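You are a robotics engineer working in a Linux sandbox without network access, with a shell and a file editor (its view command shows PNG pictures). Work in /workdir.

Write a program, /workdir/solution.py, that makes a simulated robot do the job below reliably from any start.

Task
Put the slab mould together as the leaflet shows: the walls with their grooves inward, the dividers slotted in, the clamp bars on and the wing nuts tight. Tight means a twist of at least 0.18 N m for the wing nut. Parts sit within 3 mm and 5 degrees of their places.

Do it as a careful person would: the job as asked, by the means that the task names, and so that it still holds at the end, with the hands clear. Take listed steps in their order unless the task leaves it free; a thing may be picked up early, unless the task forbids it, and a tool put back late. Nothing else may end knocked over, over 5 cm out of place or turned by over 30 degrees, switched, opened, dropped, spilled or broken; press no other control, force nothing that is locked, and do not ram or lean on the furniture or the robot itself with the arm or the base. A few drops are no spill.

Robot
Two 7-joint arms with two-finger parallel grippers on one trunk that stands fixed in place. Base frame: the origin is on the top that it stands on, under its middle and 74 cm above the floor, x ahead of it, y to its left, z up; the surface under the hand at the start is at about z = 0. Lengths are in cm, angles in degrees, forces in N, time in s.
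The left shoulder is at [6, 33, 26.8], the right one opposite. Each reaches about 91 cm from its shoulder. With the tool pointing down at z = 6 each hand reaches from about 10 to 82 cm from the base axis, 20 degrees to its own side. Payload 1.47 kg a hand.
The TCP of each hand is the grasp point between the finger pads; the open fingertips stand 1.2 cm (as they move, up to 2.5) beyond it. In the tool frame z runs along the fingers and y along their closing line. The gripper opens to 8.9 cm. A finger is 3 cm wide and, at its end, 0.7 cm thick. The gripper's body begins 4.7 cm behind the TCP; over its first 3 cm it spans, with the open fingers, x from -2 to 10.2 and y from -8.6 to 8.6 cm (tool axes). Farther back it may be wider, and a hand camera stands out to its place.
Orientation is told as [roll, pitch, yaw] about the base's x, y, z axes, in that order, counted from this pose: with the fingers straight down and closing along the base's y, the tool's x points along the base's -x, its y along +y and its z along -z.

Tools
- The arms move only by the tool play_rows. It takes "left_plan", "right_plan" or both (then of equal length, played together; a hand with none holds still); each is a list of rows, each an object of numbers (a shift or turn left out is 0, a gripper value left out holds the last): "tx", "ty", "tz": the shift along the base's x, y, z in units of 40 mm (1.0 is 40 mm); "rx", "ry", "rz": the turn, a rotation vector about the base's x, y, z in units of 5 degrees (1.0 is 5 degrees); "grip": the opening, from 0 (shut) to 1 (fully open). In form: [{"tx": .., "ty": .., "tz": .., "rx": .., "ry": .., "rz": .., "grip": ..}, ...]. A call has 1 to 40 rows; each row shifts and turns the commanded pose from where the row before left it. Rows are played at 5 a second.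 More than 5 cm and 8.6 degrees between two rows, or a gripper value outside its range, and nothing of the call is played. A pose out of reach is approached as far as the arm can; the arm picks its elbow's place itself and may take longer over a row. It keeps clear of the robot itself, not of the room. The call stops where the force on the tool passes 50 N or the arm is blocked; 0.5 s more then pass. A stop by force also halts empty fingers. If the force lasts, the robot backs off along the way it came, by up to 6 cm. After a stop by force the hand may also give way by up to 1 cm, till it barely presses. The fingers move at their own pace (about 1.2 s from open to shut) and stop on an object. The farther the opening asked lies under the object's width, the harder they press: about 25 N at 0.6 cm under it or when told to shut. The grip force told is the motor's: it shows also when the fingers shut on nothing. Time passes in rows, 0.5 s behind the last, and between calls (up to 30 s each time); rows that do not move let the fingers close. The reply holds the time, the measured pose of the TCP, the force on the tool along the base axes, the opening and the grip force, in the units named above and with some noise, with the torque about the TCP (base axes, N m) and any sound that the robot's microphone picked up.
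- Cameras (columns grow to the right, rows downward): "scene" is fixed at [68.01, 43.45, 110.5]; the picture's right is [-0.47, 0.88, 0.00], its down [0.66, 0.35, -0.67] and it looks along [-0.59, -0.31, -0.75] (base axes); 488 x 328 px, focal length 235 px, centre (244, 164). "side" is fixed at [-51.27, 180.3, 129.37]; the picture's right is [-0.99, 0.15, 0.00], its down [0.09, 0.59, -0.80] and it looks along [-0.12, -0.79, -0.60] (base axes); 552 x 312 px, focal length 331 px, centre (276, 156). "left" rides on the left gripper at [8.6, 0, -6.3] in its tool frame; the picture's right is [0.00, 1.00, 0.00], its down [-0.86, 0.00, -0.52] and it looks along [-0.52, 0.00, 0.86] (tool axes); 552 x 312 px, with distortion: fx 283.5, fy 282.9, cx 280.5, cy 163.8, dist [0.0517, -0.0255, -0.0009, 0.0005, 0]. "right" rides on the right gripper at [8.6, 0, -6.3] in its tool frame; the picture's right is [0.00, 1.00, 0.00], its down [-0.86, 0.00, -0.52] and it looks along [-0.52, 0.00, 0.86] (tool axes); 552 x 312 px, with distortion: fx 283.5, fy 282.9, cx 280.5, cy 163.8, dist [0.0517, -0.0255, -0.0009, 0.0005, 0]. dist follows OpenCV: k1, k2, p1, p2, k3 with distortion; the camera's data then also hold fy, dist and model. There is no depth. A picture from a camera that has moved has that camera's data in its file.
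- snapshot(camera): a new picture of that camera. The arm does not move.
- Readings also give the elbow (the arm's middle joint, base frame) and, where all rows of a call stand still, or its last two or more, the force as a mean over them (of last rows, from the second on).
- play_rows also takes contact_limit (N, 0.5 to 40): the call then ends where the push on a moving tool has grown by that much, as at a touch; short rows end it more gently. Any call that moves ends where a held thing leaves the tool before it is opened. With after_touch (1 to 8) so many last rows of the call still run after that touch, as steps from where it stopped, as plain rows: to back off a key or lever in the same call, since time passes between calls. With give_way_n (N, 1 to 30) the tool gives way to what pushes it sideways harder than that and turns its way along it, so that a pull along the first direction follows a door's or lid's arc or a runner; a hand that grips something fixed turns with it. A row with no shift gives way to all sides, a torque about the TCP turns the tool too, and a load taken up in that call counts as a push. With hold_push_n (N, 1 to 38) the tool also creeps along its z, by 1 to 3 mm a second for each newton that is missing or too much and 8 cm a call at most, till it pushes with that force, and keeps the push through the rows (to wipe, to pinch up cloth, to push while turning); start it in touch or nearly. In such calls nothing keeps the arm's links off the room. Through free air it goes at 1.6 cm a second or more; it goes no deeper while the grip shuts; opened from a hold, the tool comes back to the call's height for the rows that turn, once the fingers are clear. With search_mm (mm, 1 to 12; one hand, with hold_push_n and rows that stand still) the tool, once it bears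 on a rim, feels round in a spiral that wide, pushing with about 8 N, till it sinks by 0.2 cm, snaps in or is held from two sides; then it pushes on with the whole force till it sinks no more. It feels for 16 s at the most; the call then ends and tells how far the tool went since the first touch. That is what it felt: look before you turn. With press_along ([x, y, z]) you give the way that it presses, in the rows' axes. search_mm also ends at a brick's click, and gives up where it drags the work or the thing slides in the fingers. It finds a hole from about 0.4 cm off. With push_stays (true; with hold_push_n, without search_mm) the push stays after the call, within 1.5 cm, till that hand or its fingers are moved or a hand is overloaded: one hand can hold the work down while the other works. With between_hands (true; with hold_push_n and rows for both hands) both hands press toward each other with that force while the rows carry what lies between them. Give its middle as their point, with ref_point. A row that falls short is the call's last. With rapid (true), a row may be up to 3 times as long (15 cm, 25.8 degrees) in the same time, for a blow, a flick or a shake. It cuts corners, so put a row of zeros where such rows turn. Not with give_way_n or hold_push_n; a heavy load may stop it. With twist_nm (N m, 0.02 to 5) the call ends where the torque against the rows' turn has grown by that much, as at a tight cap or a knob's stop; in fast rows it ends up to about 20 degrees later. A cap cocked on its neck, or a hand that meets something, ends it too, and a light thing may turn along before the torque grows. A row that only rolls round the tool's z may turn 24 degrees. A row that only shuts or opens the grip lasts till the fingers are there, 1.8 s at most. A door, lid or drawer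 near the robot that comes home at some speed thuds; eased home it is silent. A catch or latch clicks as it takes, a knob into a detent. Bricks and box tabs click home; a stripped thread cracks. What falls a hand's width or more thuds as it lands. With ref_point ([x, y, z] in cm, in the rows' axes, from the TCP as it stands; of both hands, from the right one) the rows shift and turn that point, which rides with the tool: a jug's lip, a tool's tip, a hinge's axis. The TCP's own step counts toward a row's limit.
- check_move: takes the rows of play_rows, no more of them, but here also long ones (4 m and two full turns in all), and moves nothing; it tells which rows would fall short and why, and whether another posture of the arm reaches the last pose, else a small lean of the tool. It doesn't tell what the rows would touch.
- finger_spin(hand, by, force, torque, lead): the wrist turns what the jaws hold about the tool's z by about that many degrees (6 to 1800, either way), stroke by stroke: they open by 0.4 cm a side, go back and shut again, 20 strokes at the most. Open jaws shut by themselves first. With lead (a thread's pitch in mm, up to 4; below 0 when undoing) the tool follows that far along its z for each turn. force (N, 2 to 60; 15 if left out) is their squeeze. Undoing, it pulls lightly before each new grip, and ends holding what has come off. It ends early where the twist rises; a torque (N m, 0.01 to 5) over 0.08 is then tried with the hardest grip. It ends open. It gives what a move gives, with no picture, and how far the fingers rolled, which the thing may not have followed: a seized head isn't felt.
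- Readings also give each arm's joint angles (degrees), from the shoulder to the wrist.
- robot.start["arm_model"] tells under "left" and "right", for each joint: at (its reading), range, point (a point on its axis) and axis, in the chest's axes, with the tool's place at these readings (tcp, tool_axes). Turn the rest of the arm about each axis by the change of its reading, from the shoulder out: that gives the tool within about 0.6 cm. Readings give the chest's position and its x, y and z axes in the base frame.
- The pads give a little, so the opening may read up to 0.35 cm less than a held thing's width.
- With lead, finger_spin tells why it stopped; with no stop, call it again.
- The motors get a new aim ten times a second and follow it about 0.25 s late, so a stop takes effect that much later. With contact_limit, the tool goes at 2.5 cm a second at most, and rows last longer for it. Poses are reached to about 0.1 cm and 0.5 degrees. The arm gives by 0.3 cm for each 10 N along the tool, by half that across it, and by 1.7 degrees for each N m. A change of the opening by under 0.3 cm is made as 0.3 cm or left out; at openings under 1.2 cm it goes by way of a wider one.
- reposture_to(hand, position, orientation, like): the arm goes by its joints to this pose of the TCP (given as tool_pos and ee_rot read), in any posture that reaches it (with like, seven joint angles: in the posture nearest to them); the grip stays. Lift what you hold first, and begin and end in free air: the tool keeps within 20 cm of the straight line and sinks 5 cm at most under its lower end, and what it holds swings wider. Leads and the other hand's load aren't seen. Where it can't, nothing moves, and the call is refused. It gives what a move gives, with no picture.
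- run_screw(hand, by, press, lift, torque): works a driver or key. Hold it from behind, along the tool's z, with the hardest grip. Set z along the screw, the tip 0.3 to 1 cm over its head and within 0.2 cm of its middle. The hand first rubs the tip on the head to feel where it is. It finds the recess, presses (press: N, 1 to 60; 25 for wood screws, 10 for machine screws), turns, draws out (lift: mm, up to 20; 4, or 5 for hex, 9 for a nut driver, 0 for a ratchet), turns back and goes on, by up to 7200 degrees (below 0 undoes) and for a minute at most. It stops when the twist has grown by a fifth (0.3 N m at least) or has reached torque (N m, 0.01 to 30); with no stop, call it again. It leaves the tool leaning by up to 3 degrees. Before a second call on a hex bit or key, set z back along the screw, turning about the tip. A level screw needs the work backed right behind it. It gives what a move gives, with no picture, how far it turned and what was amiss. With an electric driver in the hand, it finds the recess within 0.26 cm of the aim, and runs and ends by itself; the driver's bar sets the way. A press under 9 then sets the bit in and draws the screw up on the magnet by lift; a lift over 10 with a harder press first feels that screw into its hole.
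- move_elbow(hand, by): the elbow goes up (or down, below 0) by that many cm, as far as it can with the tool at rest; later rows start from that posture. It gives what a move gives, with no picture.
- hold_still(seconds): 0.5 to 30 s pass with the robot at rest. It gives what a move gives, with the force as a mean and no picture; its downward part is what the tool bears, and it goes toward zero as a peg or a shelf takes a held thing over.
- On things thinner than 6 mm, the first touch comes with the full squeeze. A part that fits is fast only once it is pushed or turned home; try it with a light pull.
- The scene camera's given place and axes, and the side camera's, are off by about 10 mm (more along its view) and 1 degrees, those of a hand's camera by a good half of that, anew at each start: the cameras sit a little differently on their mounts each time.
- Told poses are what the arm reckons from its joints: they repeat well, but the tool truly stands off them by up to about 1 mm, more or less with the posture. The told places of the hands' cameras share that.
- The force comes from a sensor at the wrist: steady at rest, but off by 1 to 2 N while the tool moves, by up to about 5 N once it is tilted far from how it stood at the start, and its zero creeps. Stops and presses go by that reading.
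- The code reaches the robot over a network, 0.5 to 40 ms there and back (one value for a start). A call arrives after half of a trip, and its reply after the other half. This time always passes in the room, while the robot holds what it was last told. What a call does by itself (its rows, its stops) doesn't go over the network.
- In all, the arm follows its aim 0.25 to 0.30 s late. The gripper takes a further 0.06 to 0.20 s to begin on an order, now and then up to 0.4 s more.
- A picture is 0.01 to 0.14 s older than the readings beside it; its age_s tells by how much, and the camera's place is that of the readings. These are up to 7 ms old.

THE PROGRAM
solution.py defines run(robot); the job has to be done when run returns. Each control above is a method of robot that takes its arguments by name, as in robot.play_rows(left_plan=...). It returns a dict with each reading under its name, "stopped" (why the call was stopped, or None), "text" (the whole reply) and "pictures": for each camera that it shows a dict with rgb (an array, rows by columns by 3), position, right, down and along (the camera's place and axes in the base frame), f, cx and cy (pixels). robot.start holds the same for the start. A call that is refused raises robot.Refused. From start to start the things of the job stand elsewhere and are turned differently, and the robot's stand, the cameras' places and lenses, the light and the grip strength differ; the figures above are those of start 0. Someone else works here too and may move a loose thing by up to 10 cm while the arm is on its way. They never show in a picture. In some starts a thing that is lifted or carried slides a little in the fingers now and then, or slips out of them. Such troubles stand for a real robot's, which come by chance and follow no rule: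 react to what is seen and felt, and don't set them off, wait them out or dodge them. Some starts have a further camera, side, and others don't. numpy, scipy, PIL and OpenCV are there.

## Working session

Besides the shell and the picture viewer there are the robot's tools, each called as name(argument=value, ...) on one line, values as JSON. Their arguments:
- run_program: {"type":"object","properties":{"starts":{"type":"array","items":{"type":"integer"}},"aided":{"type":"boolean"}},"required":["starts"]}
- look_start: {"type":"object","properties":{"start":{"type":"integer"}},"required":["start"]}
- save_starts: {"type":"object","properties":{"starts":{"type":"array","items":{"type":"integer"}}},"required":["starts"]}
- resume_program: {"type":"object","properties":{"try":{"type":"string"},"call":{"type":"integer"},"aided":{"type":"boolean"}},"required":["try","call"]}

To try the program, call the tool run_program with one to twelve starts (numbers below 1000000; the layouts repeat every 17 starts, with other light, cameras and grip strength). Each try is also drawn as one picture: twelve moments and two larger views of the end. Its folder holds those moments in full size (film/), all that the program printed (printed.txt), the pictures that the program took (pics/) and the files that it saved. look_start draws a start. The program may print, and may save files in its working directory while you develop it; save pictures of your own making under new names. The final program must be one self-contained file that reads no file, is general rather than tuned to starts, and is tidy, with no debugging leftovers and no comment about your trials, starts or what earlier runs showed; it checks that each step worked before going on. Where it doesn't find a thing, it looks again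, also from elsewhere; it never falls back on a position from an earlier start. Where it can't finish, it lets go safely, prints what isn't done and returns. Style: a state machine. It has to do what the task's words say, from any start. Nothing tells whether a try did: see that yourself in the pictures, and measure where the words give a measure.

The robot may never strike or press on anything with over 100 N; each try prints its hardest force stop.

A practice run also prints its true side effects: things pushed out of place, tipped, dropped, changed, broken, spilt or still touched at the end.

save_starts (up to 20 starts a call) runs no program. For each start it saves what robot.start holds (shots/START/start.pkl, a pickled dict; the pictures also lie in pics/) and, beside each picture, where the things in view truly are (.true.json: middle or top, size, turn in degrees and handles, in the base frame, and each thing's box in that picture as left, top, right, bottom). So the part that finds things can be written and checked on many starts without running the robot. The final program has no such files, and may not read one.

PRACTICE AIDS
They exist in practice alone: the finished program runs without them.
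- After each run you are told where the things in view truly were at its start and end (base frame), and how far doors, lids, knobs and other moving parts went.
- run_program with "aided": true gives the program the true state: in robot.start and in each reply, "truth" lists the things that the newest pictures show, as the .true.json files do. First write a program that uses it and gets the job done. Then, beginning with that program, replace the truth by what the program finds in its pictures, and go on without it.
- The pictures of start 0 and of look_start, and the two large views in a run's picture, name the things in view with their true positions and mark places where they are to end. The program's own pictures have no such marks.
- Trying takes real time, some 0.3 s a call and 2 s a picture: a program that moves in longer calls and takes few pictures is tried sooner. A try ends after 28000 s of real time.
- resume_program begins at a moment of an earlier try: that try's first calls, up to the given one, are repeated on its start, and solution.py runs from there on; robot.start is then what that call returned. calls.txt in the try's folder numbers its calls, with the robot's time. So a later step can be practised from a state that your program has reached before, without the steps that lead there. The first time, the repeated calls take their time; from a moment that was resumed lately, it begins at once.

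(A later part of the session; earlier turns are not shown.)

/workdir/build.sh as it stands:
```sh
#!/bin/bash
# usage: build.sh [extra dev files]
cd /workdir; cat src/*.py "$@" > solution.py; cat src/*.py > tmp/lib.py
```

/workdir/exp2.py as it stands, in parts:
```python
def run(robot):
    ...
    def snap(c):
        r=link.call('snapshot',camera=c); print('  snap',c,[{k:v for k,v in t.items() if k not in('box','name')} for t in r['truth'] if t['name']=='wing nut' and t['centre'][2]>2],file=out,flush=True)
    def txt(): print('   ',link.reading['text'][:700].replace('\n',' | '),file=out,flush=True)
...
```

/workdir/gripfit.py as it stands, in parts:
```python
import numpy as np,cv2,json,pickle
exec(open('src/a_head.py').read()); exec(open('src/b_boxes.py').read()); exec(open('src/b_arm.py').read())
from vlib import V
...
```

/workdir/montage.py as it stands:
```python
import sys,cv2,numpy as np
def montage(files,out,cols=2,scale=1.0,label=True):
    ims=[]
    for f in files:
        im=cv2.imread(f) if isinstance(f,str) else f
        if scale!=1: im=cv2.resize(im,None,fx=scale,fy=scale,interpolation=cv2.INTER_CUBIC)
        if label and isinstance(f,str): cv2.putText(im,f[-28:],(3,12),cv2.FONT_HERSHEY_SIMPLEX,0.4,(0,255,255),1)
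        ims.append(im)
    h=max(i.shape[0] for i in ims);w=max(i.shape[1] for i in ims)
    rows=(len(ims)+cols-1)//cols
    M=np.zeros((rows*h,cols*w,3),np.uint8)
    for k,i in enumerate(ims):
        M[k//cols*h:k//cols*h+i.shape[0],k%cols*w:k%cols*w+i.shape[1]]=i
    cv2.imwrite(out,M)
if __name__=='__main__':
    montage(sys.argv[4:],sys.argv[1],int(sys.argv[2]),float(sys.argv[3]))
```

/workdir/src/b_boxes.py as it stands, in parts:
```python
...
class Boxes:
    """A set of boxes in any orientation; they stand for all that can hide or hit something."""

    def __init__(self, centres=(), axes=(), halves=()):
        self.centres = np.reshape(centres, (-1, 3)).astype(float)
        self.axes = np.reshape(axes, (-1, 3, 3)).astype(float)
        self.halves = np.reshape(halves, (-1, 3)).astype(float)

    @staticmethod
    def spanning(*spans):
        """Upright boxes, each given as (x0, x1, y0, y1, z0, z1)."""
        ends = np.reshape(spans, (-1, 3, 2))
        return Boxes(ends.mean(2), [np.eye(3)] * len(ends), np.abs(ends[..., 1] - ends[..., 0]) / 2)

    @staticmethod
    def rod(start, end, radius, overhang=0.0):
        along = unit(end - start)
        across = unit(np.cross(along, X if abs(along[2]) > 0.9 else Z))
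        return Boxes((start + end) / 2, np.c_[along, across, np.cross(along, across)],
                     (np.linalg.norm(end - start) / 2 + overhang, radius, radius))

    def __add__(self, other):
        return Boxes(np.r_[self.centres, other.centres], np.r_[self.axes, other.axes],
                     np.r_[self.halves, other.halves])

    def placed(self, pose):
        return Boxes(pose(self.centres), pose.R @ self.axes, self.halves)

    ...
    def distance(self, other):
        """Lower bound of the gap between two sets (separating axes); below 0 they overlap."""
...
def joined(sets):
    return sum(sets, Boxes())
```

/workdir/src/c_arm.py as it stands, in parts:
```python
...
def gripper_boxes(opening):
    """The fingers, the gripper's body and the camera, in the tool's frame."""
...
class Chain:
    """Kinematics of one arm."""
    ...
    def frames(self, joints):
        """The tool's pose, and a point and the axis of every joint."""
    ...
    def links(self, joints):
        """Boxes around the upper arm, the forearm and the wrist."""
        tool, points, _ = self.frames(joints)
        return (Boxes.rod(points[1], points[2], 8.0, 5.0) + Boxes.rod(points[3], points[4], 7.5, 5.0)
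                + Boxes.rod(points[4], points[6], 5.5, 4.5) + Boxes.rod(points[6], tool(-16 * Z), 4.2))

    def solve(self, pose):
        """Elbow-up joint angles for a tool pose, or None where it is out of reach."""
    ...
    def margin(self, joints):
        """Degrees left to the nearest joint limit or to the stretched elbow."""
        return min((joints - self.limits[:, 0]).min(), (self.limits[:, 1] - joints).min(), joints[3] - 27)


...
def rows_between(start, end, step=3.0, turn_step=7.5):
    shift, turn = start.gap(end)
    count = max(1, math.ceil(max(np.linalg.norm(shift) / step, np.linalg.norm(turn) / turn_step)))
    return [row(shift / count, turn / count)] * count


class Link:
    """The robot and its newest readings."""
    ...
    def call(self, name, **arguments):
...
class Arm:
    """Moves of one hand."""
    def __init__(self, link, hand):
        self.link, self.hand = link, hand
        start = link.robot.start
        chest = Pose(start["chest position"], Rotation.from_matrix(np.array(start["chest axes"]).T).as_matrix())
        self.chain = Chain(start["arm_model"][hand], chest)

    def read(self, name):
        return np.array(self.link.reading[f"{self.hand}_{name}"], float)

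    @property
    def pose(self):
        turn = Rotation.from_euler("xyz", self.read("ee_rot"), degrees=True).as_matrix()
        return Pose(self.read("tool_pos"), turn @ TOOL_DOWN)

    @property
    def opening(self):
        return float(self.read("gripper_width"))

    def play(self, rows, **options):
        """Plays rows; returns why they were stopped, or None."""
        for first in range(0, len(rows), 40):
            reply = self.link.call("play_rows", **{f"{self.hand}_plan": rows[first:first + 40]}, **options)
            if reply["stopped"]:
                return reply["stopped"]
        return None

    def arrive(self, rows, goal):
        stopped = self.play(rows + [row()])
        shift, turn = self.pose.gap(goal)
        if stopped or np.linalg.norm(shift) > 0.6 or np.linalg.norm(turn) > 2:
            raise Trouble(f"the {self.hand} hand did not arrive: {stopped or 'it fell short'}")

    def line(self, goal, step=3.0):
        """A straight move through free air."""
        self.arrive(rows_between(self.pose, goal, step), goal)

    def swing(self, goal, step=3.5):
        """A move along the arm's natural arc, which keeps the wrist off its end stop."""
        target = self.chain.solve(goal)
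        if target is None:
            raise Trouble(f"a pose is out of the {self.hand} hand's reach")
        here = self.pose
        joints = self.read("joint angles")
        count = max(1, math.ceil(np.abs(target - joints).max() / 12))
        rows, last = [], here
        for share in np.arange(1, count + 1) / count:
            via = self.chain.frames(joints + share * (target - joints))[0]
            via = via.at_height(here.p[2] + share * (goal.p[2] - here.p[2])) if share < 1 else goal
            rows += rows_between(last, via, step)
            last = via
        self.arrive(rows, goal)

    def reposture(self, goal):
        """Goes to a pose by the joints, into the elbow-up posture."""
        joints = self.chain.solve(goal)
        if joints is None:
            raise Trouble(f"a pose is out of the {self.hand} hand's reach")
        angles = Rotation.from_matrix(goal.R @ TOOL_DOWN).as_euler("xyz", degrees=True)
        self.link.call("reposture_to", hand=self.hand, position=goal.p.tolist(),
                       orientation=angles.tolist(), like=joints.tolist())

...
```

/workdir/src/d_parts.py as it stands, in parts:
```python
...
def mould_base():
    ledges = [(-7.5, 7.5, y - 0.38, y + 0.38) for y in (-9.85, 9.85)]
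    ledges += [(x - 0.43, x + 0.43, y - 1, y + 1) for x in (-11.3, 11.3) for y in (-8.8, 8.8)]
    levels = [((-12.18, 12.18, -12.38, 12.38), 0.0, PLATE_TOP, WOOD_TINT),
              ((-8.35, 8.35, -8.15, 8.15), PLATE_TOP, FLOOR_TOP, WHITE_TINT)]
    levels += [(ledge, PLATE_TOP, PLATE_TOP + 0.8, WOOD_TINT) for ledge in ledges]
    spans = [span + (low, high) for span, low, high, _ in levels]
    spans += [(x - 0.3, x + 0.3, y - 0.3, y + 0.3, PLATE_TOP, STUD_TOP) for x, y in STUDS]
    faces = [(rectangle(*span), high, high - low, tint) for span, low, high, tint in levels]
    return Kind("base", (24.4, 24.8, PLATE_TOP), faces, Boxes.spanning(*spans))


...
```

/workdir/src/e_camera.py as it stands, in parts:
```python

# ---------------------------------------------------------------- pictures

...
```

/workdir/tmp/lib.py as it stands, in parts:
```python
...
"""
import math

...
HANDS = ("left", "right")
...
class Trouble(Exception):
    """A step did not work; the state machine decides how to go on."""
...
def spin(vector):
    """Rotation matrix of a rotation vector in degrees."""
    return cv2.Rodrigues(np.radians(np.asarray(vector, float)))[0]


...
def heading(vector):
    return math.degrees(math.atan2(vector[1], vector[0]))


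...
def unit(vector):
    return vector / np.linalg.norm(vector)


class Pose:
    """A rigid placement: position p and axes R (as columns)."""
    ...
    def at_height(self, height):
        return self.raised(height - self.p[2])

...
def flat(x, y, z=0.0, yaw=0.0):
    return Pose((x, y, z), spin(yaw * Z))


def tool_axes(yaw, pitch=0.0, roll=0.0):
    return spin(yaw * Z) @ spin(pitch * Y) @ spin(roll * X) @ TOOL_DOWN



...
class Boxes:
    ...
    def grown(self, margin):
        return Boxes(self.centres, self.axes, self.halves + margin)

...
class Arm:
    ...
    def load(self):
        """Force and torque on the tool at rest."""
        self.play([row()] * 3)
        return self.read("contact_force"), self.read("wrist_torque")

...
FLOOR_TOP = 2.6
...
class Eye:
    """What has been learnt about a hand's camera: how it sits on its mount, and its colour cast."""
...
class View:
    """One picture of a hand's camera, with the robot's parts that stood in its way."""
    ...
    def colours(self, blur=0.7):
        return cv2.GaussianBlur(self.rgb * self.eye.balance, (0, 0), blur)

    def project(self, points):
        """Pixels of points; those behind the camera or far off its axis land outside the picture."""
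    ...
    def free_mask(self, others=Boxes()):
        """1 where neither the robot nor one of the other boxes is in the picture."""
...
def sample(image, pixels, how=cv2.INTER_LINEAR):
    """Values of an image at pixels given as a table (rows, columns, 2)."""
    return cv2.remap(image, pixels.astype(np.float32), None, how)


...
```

View /workdir/tmp/m1.png

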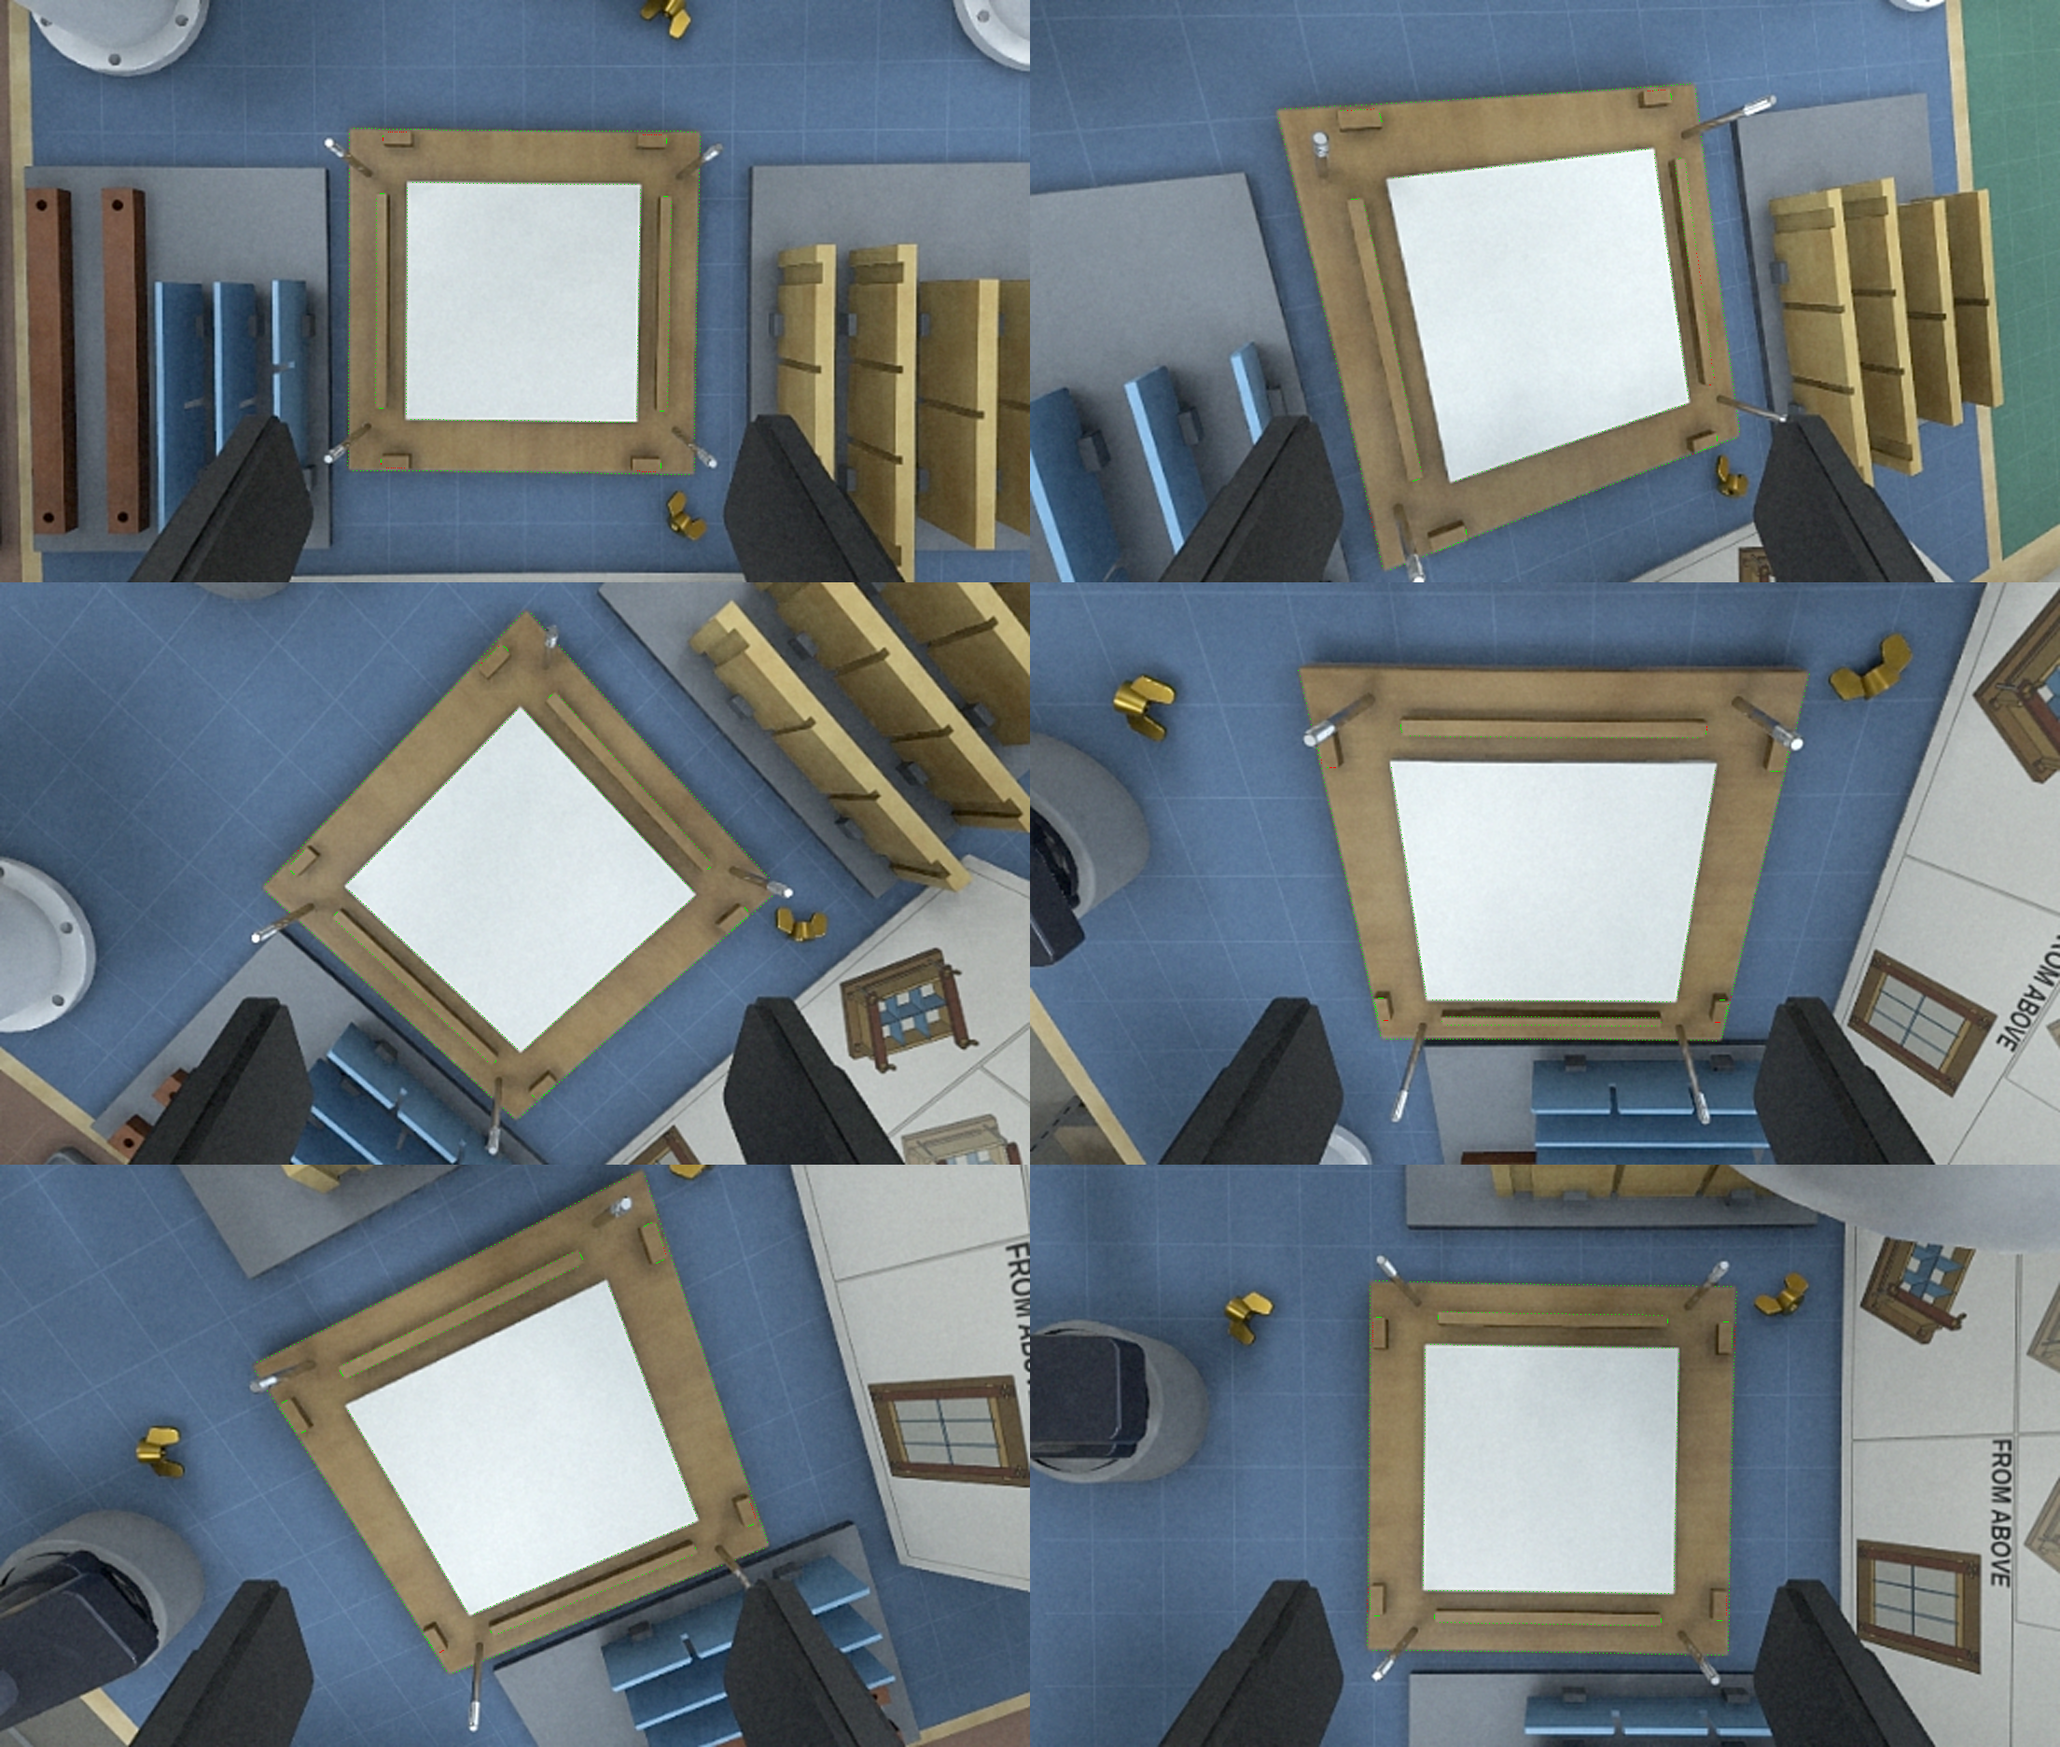

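```bash
cd /workdir && python3 - <<'EOF'
s=open('src/d_parts.py').read()
s=s.replace("[(-7.5, 7.5, y - 0.38, y + 0.38) for y in (-9.85, 9.85)]","[(-7.47, 7.47, y - 0.37, y + 0.37) for y in (-9.86, 9.86)]")
s=s.replace("[(x - 0.43, x + 0.43, y - 1, y + 1) for x in (-11.3, 11.3) for y in (-8.8, 8.8)]","[(x - 0.44, x + 0.44, y - 0.97, y + 0.97) for x in (-11.34, 11.34) for y in (-8.8, 8.8)]")
s=s.replace("(-12.18, 12.18, -12.38, 12.38)","(-12.16, 12.16, -12.36, 12.36)").replace("(-8.35, 8.35, -8.15, 8.15)","(-8.36, 8.36, -8.16, 8.16)")
open('src/d_parts.py','w').write(s)
s=open('src/b_boxes.py').read()
s=s.replace('''    def __add__(self, other):''','''    @staticmethod
    def column(x, y, radius, low, high):
        """A round column, as three boxes that make a hexagon."""
        return Boxes([(x, y, (low + high) / 2)] * 3, [spin(60 * turn * Z) for turn in range(3)],
                     [(radius, 0.58 * radius, (high - low) / 2)] * 3)

    def __add__(self, other):''')
open('src/b_boxes.py','w').write(s)
s=open('src/c_arm.py').read()
a=s.index("    def swing(self, goal"); b=s.index("    def reposture(self")
s=s[:a]+'''    def follow(self, path, step=3.0):
        """Moves through a list of poses in free air."""
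        legs = zip([self.pose] + path, path)
        self.arrive([each for start, end in legs for each in rows_between(start, end, step)], path[-1])

    def straighten(self):
        """Brings the elbow back up where it has wandered off sideways."""
        if abs(self.read("joint angles")[2]) > 20:
            self.link.call("move_elbow", hand=self.hand, by=25)

'''+s[b:]
s=s.replace('''        self.arrive(rows_between(self.pose, goal, step), goal)
''','''        self.follow([goal], step)
''')
s=s.replace('''        self.chain = Chain(start["arm_model"][hand], chest)
''','''        self.chain = Chain(start["arm_model"][hand], chest)
        self.pedestal = Boxes.column(*self.chain.shoulder[:2], 6.4, 0, 1.5) + \\
            Boxes.column(*self.chain.shoulder[:2], 5.0, 0, 15) + Boxes.column(*self.chain.shoulder[:2], 7.5, 15, 33)
        self.load_boxes = Boxes()
''')
s=s.replace('''    def play(self, rows''','''    @property
    def boxes(self):
        """The whole arm as it stands now."""
        hand = gripper_boxes(self.opening).placed(self.pose)
        return self.pedestal + self.chain.links(self.read("joint angles")) + hand

    def play(self, rows''')
open('src/c_arm.py','w').write(s)
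EOF
cat > src/g_room.py <<'EOF'


# ---------------------------------------------------------------- keeping clear

BENCH = Boxes.spanning((-200, 200, -200, 200, -10, 0))
TRUNK = Boxes.column(0, 0, 5.6, 0, 5) + Boxes.column(0, 0, 5.0, 5, 16) + Boxes.column(0, 0, 2.5, 16, 100)
WRIST_MARGIN = 10.0


class Room:
    """What stands around the arms, and ways that keep clear of it."""

    def __init__(self, arms):
        self.arms = arms
        self.fixtures = Boxes()
        self.things = []

    def other(self, arm):
        return self.arms[1 - self.arms.index(arm)]

    def obstacles(self, arm, without=(), other_arm=True):
        """Everything that this arm could hit; the other arm may be left out if it is to be parked."""
        other = self.other(arm)
        boxes = BENCH + TRUNK + self.fixtures + joined(t.boxes for t in self.things if t not in without)
        return boxes + (other.boxes + other.load_boxes.placed(other.pose) if other_arm else other.pedestal)

    @staticmethod
    def gap(arm, pose, hand_boxes, obstacles, wrist_margin=WRIST_MARGIN):
        """Clearance of an arm with its tool at a pose; minus infinity where it can't get there."""
        joints = arm.chain.solve(pose)
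        if joints is None or arm.chain.margin(joints) < wrist_margin:
            return -math.inf
        return min(hand_boxes.placed(pose).distance(obstacles + arm.pedestal),
                   arm.chain.links(joints).distance(obstacles) + 1.0)

    def way(self, arm, goal, margin=2.0):
        """Poses that lead up, across and down to the goal, as low as is safe."""
        start, obstacles = arm.pose, self.obstacles(arm)
        hand = gripper_boxes(arm.opening) + arm.load_boxes
        first, last = arm.chain.solve(start), arm.chain.solve(goal)
        if first is None or last is None:
            raise Trouble(f"a pose is out of the {arm.hand} hand's reach")
        at_ends = min(self.gap(arm, pose, hand, obstacles, 0) for pose in (start, goal))
        count = math.ceil(max(np.abs(last - first).max() / 10, np.linalg.norm(goal.p - start.p) / 4, 1))
        shares = np.arange(count + 1) / count
        arc = [arm.chain.frames(first + share * (last - first))[0] for share in shares]
        chord = [Pose(start.p + share * (goal.p - start.p), via.R) for share, via in zip(shares, arc)]
        inward = [Pose(via.p + 12 * math.sin(math.pi * share) * unit((arm.chain.shoulder - via.p) * [1, 1, 0]), via.R)
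                  for share, via in zip(shares, arc)]
        for need in (margin, min(margin, at_ends - 0.05)):
            for height in np.arange(max(start.p[2], goal.p[2]), 52, 4.0):
                for track in (chord, arc, inward):
                    across = [via.at_height(height) for via in track]
                    upright = [end.at_height(z) for end in (start, goal) for z in np.arange(end.p[2], height, 4.0)]
                    if (all(self.gap(arm, pose, hand, obstacles, 2) >= need for pose in across[1:-1])
                            and all(self.gap(arm, pose, hand, obstacles, 0) >= min(need, at_ends - 0.3)
                                    for pose in upright + [across[0], across[-1]])):
                        return across + [goal]
        raise Trouble(f"no free way was found for the {arm.hand} hand")

    def go(self, arm, goal):
        arm.straighten()
        arm.follow(self.way(arm, goal))
        arm.straighten()
EOF
cat > devlog.py <<'EOF'


# ================= dev only
import pickle, time
np.set_printoptions(precision=2,suppress=True,linewidth=200)
OUT=open('out.txt','w')
def log(*a): print(*a,file=OUT,flush=True)
def st(tag,a): log(tag,a.hand,a.pose.p,a.read('ee_rot'),a.read('joint angles'),'F',a.read('contact_force'),'T',a.read('wrist_torque'),'w',a.opening,a.read('grasp_force'))
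EOF
cat > exp3.py <<'EOF'

def run(robot):
    link=Link(robot); arms=[Arm(link,h) for h in HANDS]; shots=[]
    for arm in arms:
        home=arm.pose.at_height(38); az=heading(home.p-arm.chain.shoulder)
        rolls=[30,102,174,246,318]
        if (-az)%360>180: rolls=[360-r for r in rolls]
        for k,r in enumerate(rolls):
            goal=Pose(home.p,tool_axes(az+r))
            if k==0: arm.line(home); arm.reposture(goal)
            else: arm.line(goal)
            st('at',arm); arm.straighten(); st('  ',arm)
            r=link.call('snapshot',camera=arm.hand)
            shots.append(dict(hand=arm.hand,picture=r['pictures'][arm.hand],reading={k:v for k,v in link.reading.items() if k not in('pictures','text')}))
    pickle.dump(dict(shots=shots,start={k:v for k,v in robot.start.items() if k!='pictures'}),open('shots.pkl','wb'))
EOF
./build.sh devlog.py exp3.py && python3 -c "import solution"
```

```text
(no output)
```

run_program(starts=[1,13], aided=true)

```text
start 1: the program ran to its end; ended at 31 s after 26 calls; force stops 0; side effects: none; picture: runs/010_start1/film.png
truly, at the start (base frame, cm): slab mould base middle [60.2, -35.3, 4.7], turned -42.0 degrees; long wall middle [46.6, -17.0, 3.3], turned -135.0 degrees; short wall middle [39.5, -10.0, 3.3], turned -135.0 degrees; one-slot divider middle [72.7, -54.4, 3.0], turned -135.0 degrees; clamp bar middle [76.6, -62.6, 1.4], turned -135.0 degrees; long wall middle [50.1, -20.6, 3.3], turned -135.0 degrees; short wall middle [43.1, -13.5, 3.3], turned -135.0 degrees; one-slot divider middle [75.3, -57.0, 3.0], turned -135.0 degrees; clamp bar middle [80.3, -66.2, 1.4], turned -135.0 degrees; two-slot divider middle [70.0, -51.8, 3.0], turned -135.0 degrees; wing nut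 middle [42.8, -50.1, 0.6], turned 129.0 degrees; wing nut middle [27.1, -38.5, 0.6], turned 160.0 degrees; wing nut middle [42.5, 2.5, 0.6], turned -164.0 degrees; parts holder middle [42.7, -17.4, 1.0], turned -45.0 degrees; leaflet middle [78.0, -15.5, 13.3], turned -46.0 degrees
truly, at the end (base frame, cm): slab mould base middle [60.2, -35.3, 4.7], turned -42.0 degrees; long wall middle [46.6, -17.0, 3.3], turned -135.0 degrees; short wall middle [39.5, -10.0, 3.3], turned -135.0 degrees; one-slot divider middle [72.7, -54.4, 3.0], turned -135.0 degrees; clamp bar middle [76.6, -62.6, 1.4], turned -135.0 degrees; long wall middle [50.1, -20.6, 3.3], turned -135.0 degrees; short wall middle [43.1, -13.5, 3.3], turned -135.0 degrees; one-slot divider middle [75.3, -57.0, 3.0], turned -135.0 degrees; clamp bar middle [80.3, -66.2, 1.4], turned -135.0 degrees; two-slot divider middle [70.0, -51.8, 3.0], turned -135.0 degrees; wing nut middle [42.8, -50.1, 0.6], turned 129.0 degrees; wing nut middle [27.1, -38.5, 0.6], turned 160.0 degrees; wing nut middle [42.5, 2.5, 0.6], turned -164.0 degrees; wing nut middle [31.3, -9.3, 0.6], turned 39.0 degrees; parts holder middle [42.7, -17.4, 1.0], turned -45.0 degrees

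start 13: the program ran to its end; ended at 30 s after 24 calls; force stops 0; side effects: none; picture: runs/010_start13/film.png
truly, at the start (base frame, cm): slab mould base middle [30.0, 27.9, 4.7], turned -91.0 degrees; long wall middle [35.9, 50.0, 3.3], turned -180.0 degrees; short wall middle [35.9, 60.0, 3.3], turned -180.0 degrees; one-slot divider middle [35.9, 6.1, 3.0], turned -180.0 degrees; clamp bar middle [32.9, -2.4, 1.4], turned -180.0 degrees; long wall middle [35.9, 45.0, 3.3], turned -180.0 degrees; short wall middle [35.9, 55.0, 3.3], turned -180.0 degrees; one-slot divider middle [35.9, 2.4, 3.0], turned -180.0 degrees; clamp bar middle [26.5, -10.7, 1.6], turned -167.0 degrees; two-slot divider middle [35.9, 9.8, 3.0], turned -180.0 degrees; wing nut middle [19.2, 66.6, 0.6], turned 4.0 degrees; wing nut middle [20.7, 44.2, 1.4], turned 32.0 degrees; wing nut middle [22.9, 60.9, 1.4], turned -6.0 degrees; wing nut middle [2.6, 45.0, 0.6], turned -163.0 degrees; parts holder middle [32.9, 0.8, 1.0], turned -90.0 degrees; soap blackberry middle [42.4, -16.0, 1.4], turned -90.0 degrees
truly, at the end (base frame, cm): slab mould base middle [30.0, 27.9, 4.7], turned -91.0 degrees; long wall middle [35.9, 50.0, 3.3], turned -180.0 degrees; short wall middle [35.9, 60.0, 3.3], turned -180.0 degrees; one-slot divider middle [35.9, 6.1, 3.0], turned -180.0 degrees; clamp bar middle [32.9, -2.4, 1.4], turned -180.0 degrees; long wall middle [35.9, 45.0, 3.3], turned -180.0 degrees; short wall middle [35.9, 55.0, 3.3], turned -180.0 degrees; one-slot divider middle [35.9, 2.4, 3.0], turned -180.0 degrees; clamp bar middle [26.5, -10.7, 1.6], turned -167.0 degrees; two-slot divider middle [35.9, 9.8, 3.0], turned -180.0 degrees; wing nut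 middle [19.2, 66.6, 0.6], turned 4.0 degrees; wing nut middle [20.7, 44.2, 1.4], turned 32.0 degrees; wing nut middle [22.9, 60.9, 1.4], turned -6.0 degrees; parts holder middle [32.9, 0.8, 1.0], turned -90.0 degrees; green cake slice middle [33.1, -18.6, 3.1], turned 90.0 degrees; leaflet middle [58.6, 30.3, 13.3], turned -91.0 degrees
```

```bash
cd /workdir && cat runs/010_start13/out.txt | cut -c1-120; python3 montage.py tmp/m1.png 4 0.9 $(ls runs/010_start1/pics/*.png | grep -v 000_) $(ls runs/010_start13/pics/*.png | grep -v 000_)
```

```text
at left [ 6.78 73.04 38.03] [-0.1 -0.1 59.1] [-90.7 -14.3   1.4 106.9   0.5  87.3 149.8] F [ 0.  -0.2  0. ] T [0.03 0.  
   left [ 6.78 73.04 38.03] [-0.1 -0.1 59.1] [-90.7 -14.3   1.4 106.9   0.5  87.3 149.8] F [ 0.  -0.2  0. ] T [0.03 0.  
at left [ 6.71 73.08 37.98] [  0.1  -0.2 -13.5] [-80.9 -14.3  -6.9 106.9  -1.5  87.3  79. ] F [0.3 0.2 0.1] T [-0.03  0.
   left [ 6.71 73.08 37.98] [  0.1  -0.2 -13.5] [-80.9 -14.3  -6.9 106.9  -1.5  87.3  79. ] F [0.3 0.2 0.1] T [-0.03  0.
at left [ 6.87 73.03 37.97] [  0.1   0.3 -85.1] [-70.9 -15.1 -14.9 107.2  -3.8  87.1   9.7] F [0.  0.  0.1] T [0.01 0.  
   left [ 6.87 73.03 37.97] [  0.1   0.3 -85.1] [-70.9 -15.1 -14.9 107.2  -3.8  87.1   9.7] F [0.  0.  0.1] T [0.01 0.  
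at left [ 6.79 73.06 38.01] [  -0.3   -0.1 -156.8] [-60.5 -16.  -23.5 107.   -6.5  87.5 -59.7] F [-0.5 -0.1  0.1] T [ 0.
   left [ 6.79 73.06 38.01] [  -0.3   -0.1 -156.8] [-60.5 -16.  -23.5 107.   -6.5  87.5 -59.6] F [-0.4  0.1  0.1] T [-0.
at left [ 6.8  73.05 37.99] [  0.1  -0.2 130.8] [ -51.9  -17.1  -30.3  106.8   -8.7   88.  -130. ] F [0.  0.1 0.1] T [-0
   left [ 6.8  73.06 37.99] [  0.1  -0.2 130.9] [ -52.   -17.   -30.3  106.8   -8.7   88.  -129.9] F [ 0.  -0.2  0. ] T 
at right [38.83  4.68 37.97] [ 0.   0.  18.9] [  42.8    5.4    6.6   85.5   -0.6   89.  -149.6] F [0.2 0.1 0.2] T [0.  
   right [38.83  4.68 37.97] [ 0.   0.  18.9] [  42.8    5.4    6.6   85.5   -0.6   89.  -149.6] F [0.2 0.1 0.2] T [0.  
at right [38.98  4.67 38.03] [  0.    0.  -53.3] [ 44.1   5.7   5.1  85.1  -0.5  89.2 -77.6] F [ 0.4 -0.3  0.8] T [ 0.06
   right [38.98  4.67 38.03] [  0.    0.  -53.3] [ 44.1   5.7   5.1  85.1  -0.5  89.2 -77.6] F [ 0.4 -0.3  0.8] T [ 0.06
at right [38.87  4.66 37.97] [   0.    -0.1 -124.8] [45.6  5.6  3.5 85.3 -0.3 89.2 -6.1] F [ 0.2  0.  -0.1] T [-0.01  0.
   right [38.87  4.66 37.97] [   0.    -0.1 -124.8] [45.6  5.6  3.5 85.3 -0.3 89.2 -6.1] F [ 0.2  0.  -0.1] T [-0.01  0.
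at right [38.9   4.66 38.05] [  0.   -0.1 163. ] [47.1  5.6  1.9 85.2 -0.1 89.3 66. ] F [0.2 0.4 0.3] T [-0.06  0.03 -0.
   right [38.9   4.66 38.05] [  0.   -0.1 163. ] [47.1  5.6  1.9 85.2 -0.1 89.3 66. ] F [0.2 0.4 0.3] T [-0.06  0.03 -0.
at right [38.92  4.67 38.02] [ 0.   0.2 90.8] [ 48.7   5.7   0.3  85.1  -0.2  89.4 138.2] F [0.2 0.2 0.2] T [-0.03  0.02
   right [38.92  4.67 38.02] [ 0.   0.2 90.8] [ 48.7   5.7   0.3  85.1  -0.2  89.4 138.2] F [0.2 0.2 0.2] T [-0.03  0.02
```

View /workdir/tmp/m1.png

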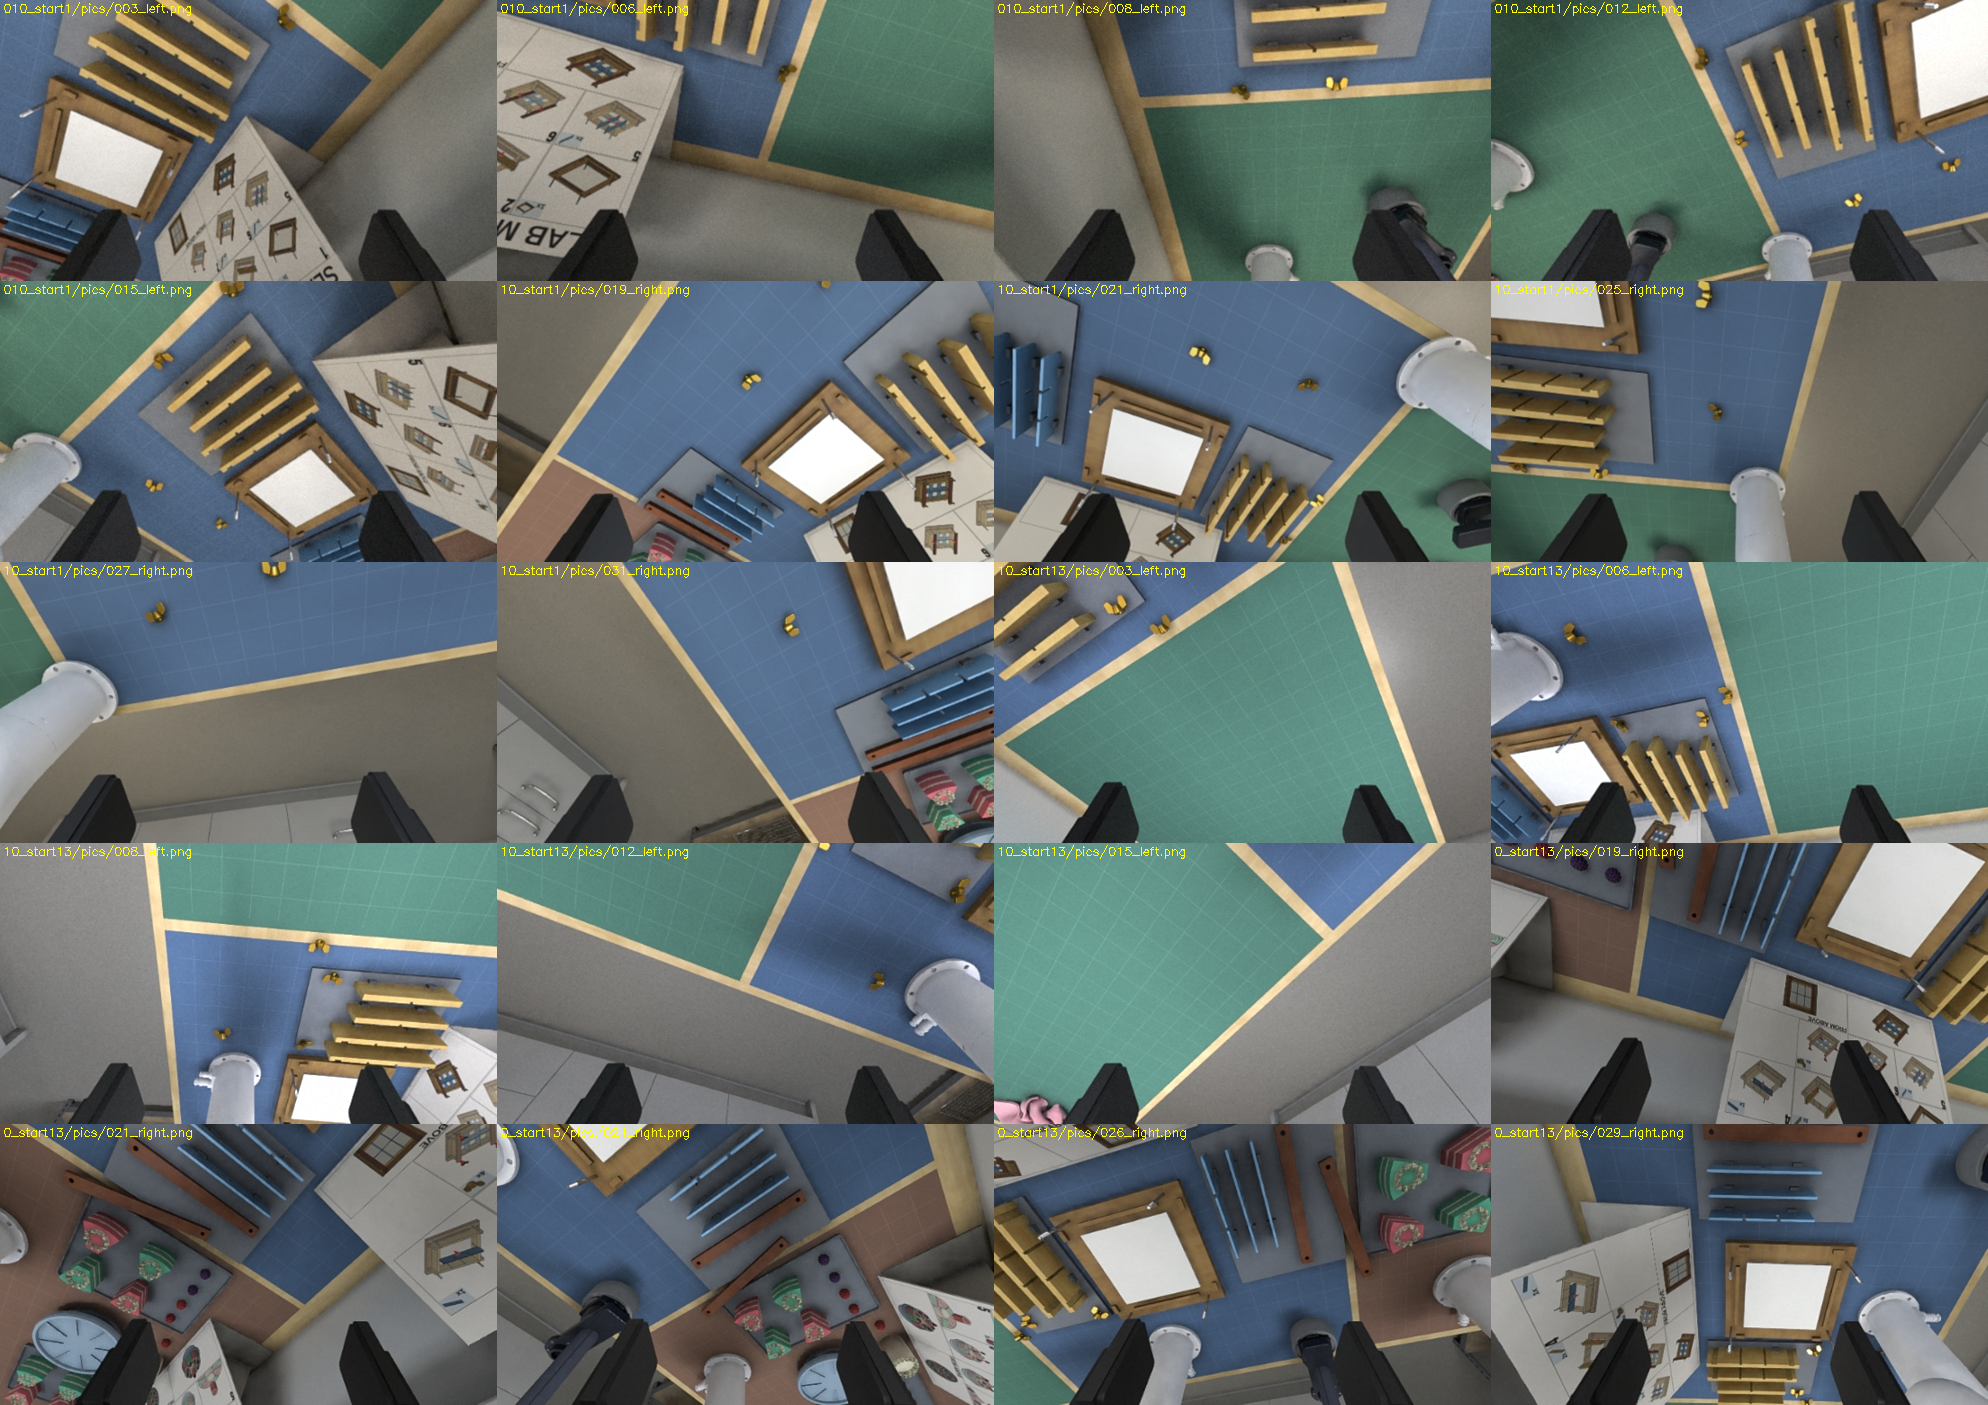

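```bash
cd /workdir && cat > src/f_find.py <<'EOF'


# ---------------------------------------------------------------- finding things

def warmth(colours):
    return (colours[..., 0] - colours[..., 2]) / (colours[..., 0] + colours[..., 2] + 10)


def not_brown(colours):
    return -np.clip(warmth(colours), 0, 0.4)


def paleness(colours):
    high, low = colours.max(-1), colours.min(-1)
    return np.clip(low / (high + 5), 0.55, 0.85) + 0.1 * np.log(low + 20)


def tinted(tint):
    return lambda colours: np.log(np.maximum(colours @ tint.astype(np.float32), 0) + 25)


class TopView:
    """A feature of the pictures, gathered on a level plane."""

    def __init__(self, views, feature, frame, halves, step, hiding=Boxes()):
        self.frame, self.step = frame, step
        self.counts = np.round(np.array(halves) / step).astype(int)
        xs, ys = (np.arange(-count, count + 1) * step for count in self.counts)
        points = frame(np.stack(np.meshgrid(xs, ys, [0.0]), -1)[:, :, 0])
        total, self.weight = np.zeros((2, len(ys), len(xs)), np.float32)
        for view in views:
            pixels = view.project(points)
            rays = view.pose.p - points
            trust = sample(view.free_mask(hiding), pixels) * (30 * rays[..., 2] / (rays * rays).sum(-1)) ** 2
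            total += trust * sample(feature(view.colours()), pixels)
            self.weight += trust
        known = self.weight > 0.01
        self.values = total / np.maximum(self.weight, 1e-6)
        self.values[~known] = np.median(self.values[known]) if known.any() else 0

    def place(self, column, line):
        return self.frame(np.r_[(np.array([column, line]) - self.counts) * self.step, 0])

    def search(self, pairs, angles, count, apart=2.0):
        """Best places for a pattern of patches (x, y, length, width): in each pair the first outshines the second."""
        side = int(np.hypot(*self.counts)) + 1
        border = int(max(max(abs(x), abs(y)) for pair in pairs for x, y, _, _ in pair) / self.step) + 1
        inner, found = 2 * side + 1, []
        for angle in angles:
            turn = spin(angle * Z)[:2, :2]
            warp = np.c_[turn, self.counts - turn @ np.full(2, side + border)]
            turned = cv2.warpAffine(self.values, warp, (inner + 2 * border,) * 2, borderMode=cv2.BORDER_REPLICATE,
                                    flags=cv2.INTER_LINEAR | cv2.WARP_INVERSE_MAP)
            means = {size: cv2.blur(turned, tuple(2 * int(extent / self.step / 2) + 1 for extent in size))
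                     for size in {patch[2:] for pair in pairs for patch in pair}}

            def mean(patch):
                left, top = (border + round(at / self.step) for at in patch[:2])
                return means[patch[2:]][top:top + inner, left:left + inner]

            score = functools.reduce(cv2.min, (mean(bright) - mean(dark) for bright, dark in pairs))
            for _ in range(count):
                _, best, _, at = cv2.minMaxLoc(score)
                cv2.circle(score, at, round(apart / self.step), -9.0, -1)
                centre = self.place(*warp @ np.r_[np.add(at, border), 1])
                found.append((best, Pose(centre, self.frame.R @ spin(angle * Z))))
        best_apart = []
        for score, pose in sorted(found, key=lambda each: -each[0]):
            if all(np.linalg.norm(pose.p - other.p) > apart for _, other in best_apart):
                best_apart.append((score, pose))
                if len(best_apart) == count:
                    break
        return best_apart


def strip_pattern(length, width):
    """A strip that outshines its sides, third by third, and what lies beyond its ends."""
    third, core, flank = length / 3, 0.7 * width, 0.5
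    pairs = [((x * third, 0, third, core), (x * third, side * (width / 2 + 0.45), third, flank))
             for x in (-1, 0, 1) for side in (-1, 1)]
    return pairs + [((end * (length / 2 - 0.7), 0, 0.8, core), (end * (length / 2 + 0.7), 0, 0.8, core))
                    for end in (-1, 1)]


def find_base(views):
    """The base, roughly and up to a quarter turn: a pale square within a brown frame."""
    pairs = [((7 * x, 7 * y) + size, (10.3 * x, 10.3 * y) + size)
             for x, y, size in ((1, 0, (2, 13)), (-1, 0, (2, 13)), (0, 1, (13, 2)), (0, -1, (13, 2)))]
    plan = TopView(views, not_brown, flat(30, 0, FLOOR_TOP), (70, 100), 0.4)
    score, pose = plan.search(pairs, np.arange(0, 90, 3), 1)[0]
    return pose.at_height(0) if score > 0.12 else None


def find_leaflet(views, base):
    """The middle of the leaflet's foot, with y pointing away from the reader."""
    pairs = [((x, 1.2, 13, 1.2), (x, -0.9, 13, 0.8)) for x in (-13.5, 0, 13.5)]
    pairs += [((end * 19, 1.5, 2.4, 2), (end * 23.5, 0.5, 2.4, 2)) for end in (-1, 1)]
    plan = TopView(views, paleness, base, (40, 40), 0.4)
    score, pose = plan.search(pairs, np.arange(0, 360, 1.5), 1)[0]
    return pose if score > 0.05 else None
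EOF
sed -i 's/^import math/import functools\nimport math/' src/a_head.py; cat src/*.py > tmp/lib.py
cat >> off.py <<'EOF'
class FakeRobot:
    def __init__(s,start): s.start=start
def load_shots(path,eyes=None):
    D=pickle.load(open(path,'rb')); link=Link(FakeRobot(D['start'])); arms=[Arm(link,h) for h in HANDS]
    eyes=eyes or {h:Eye() for h in HANDS}; V=[]
    for s in D['shots']:
        link.reading.update(s['reading']); a=arms[HANDS.index(s['hand'])]; o=arms[1-HANDS.index(s['hand'])]
        hand=gripper_boxes(a.opening); fingers=Boxes(hand.centres[3:],hand.axes[3:],hand.halves[3:])
        v=View(s['picture'],eyes[s['hand']],TRUNK+o.boxes+a.pedestal+fingers.placed(a.pose).grown(.15)); v.hand=s['hand']; v.truth=s['reading'].get('truth',[]); v.tag=s.get('tag'); v.tool=a.pose; V.append(v)
    return V,eyes,arms,D
def gray(a,k=1):
    lo,hi=np.percentile(a,[.2,99.9]); im=np.clip((a-lo)/(hi-lo),0,1)*255
    return cv2.resize(cv2.cvtColor(im.astype(np.uint8),cv2.COLOR_GRAY2BGR),None,fx=k,fy=k)
def all_truth(V):
    T=[]
    for v in V:
        for t in v.truth:
            if not any(t['name']==u['name'] and np.allclose(t['centre'],u['centre'],atol=.3) for u in T): T.append(t)
    return T
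EOF
cat > t2.py <<'EOF'
exec(open('off.py').read())
ims=[]
for p in sys.argv[1:]:
    V,eyes,arms,D=load_shots(p); T=all_truth(V)
    t=time.time(); b=find_base(V); print(b.p,b.yaw,[(t['centre'],t['yaw']) for t in T if 'base' in t['name']],time.time()-t)
    t=time.time(); l=find_leaflet(V,b); print(l([0,9.65,0]),l.yaw,[(t['centre'],t['yaw']) for t in T if 'leaf' in t['name']],time.time()-t)
    ims+=[gray(TopView(V,not_brown,flat(30,0,2.6),(70,100),.4).values),gray(TopView(V,paleness,b,(40,40),.4).values,2.5)]
    ims+=[(v.rgb[...,::-1]*(.4+.6*v.free_mask()[...,None])).astype(np.uint8) for v in (V[3],V[9])]
montage(ims,'tmp/m1.png',4)
EOF
python3 t2.py runs/010_start1/shots.pkl runs/010_start13/shots.pkl
```

```text
[ 60.17  -35.239   0.   ] 48.00000000000001 [([60.2, -35.3, 4.7], -42.0)] 0.28657054901123047
[ 77.138 -15.276   0.   ] -46.499999999999986 [] 0.4727015495300293
[30.4 27.2  0. ] 0.0 [([30.0, 27.9, 4.7], -91.0)] 0.283252477645874
[58.503 28.865  0.   ] -91.50000000000001 [([58.6, 30.3, 13.3], -91.0)] 0.4804654121398926
```

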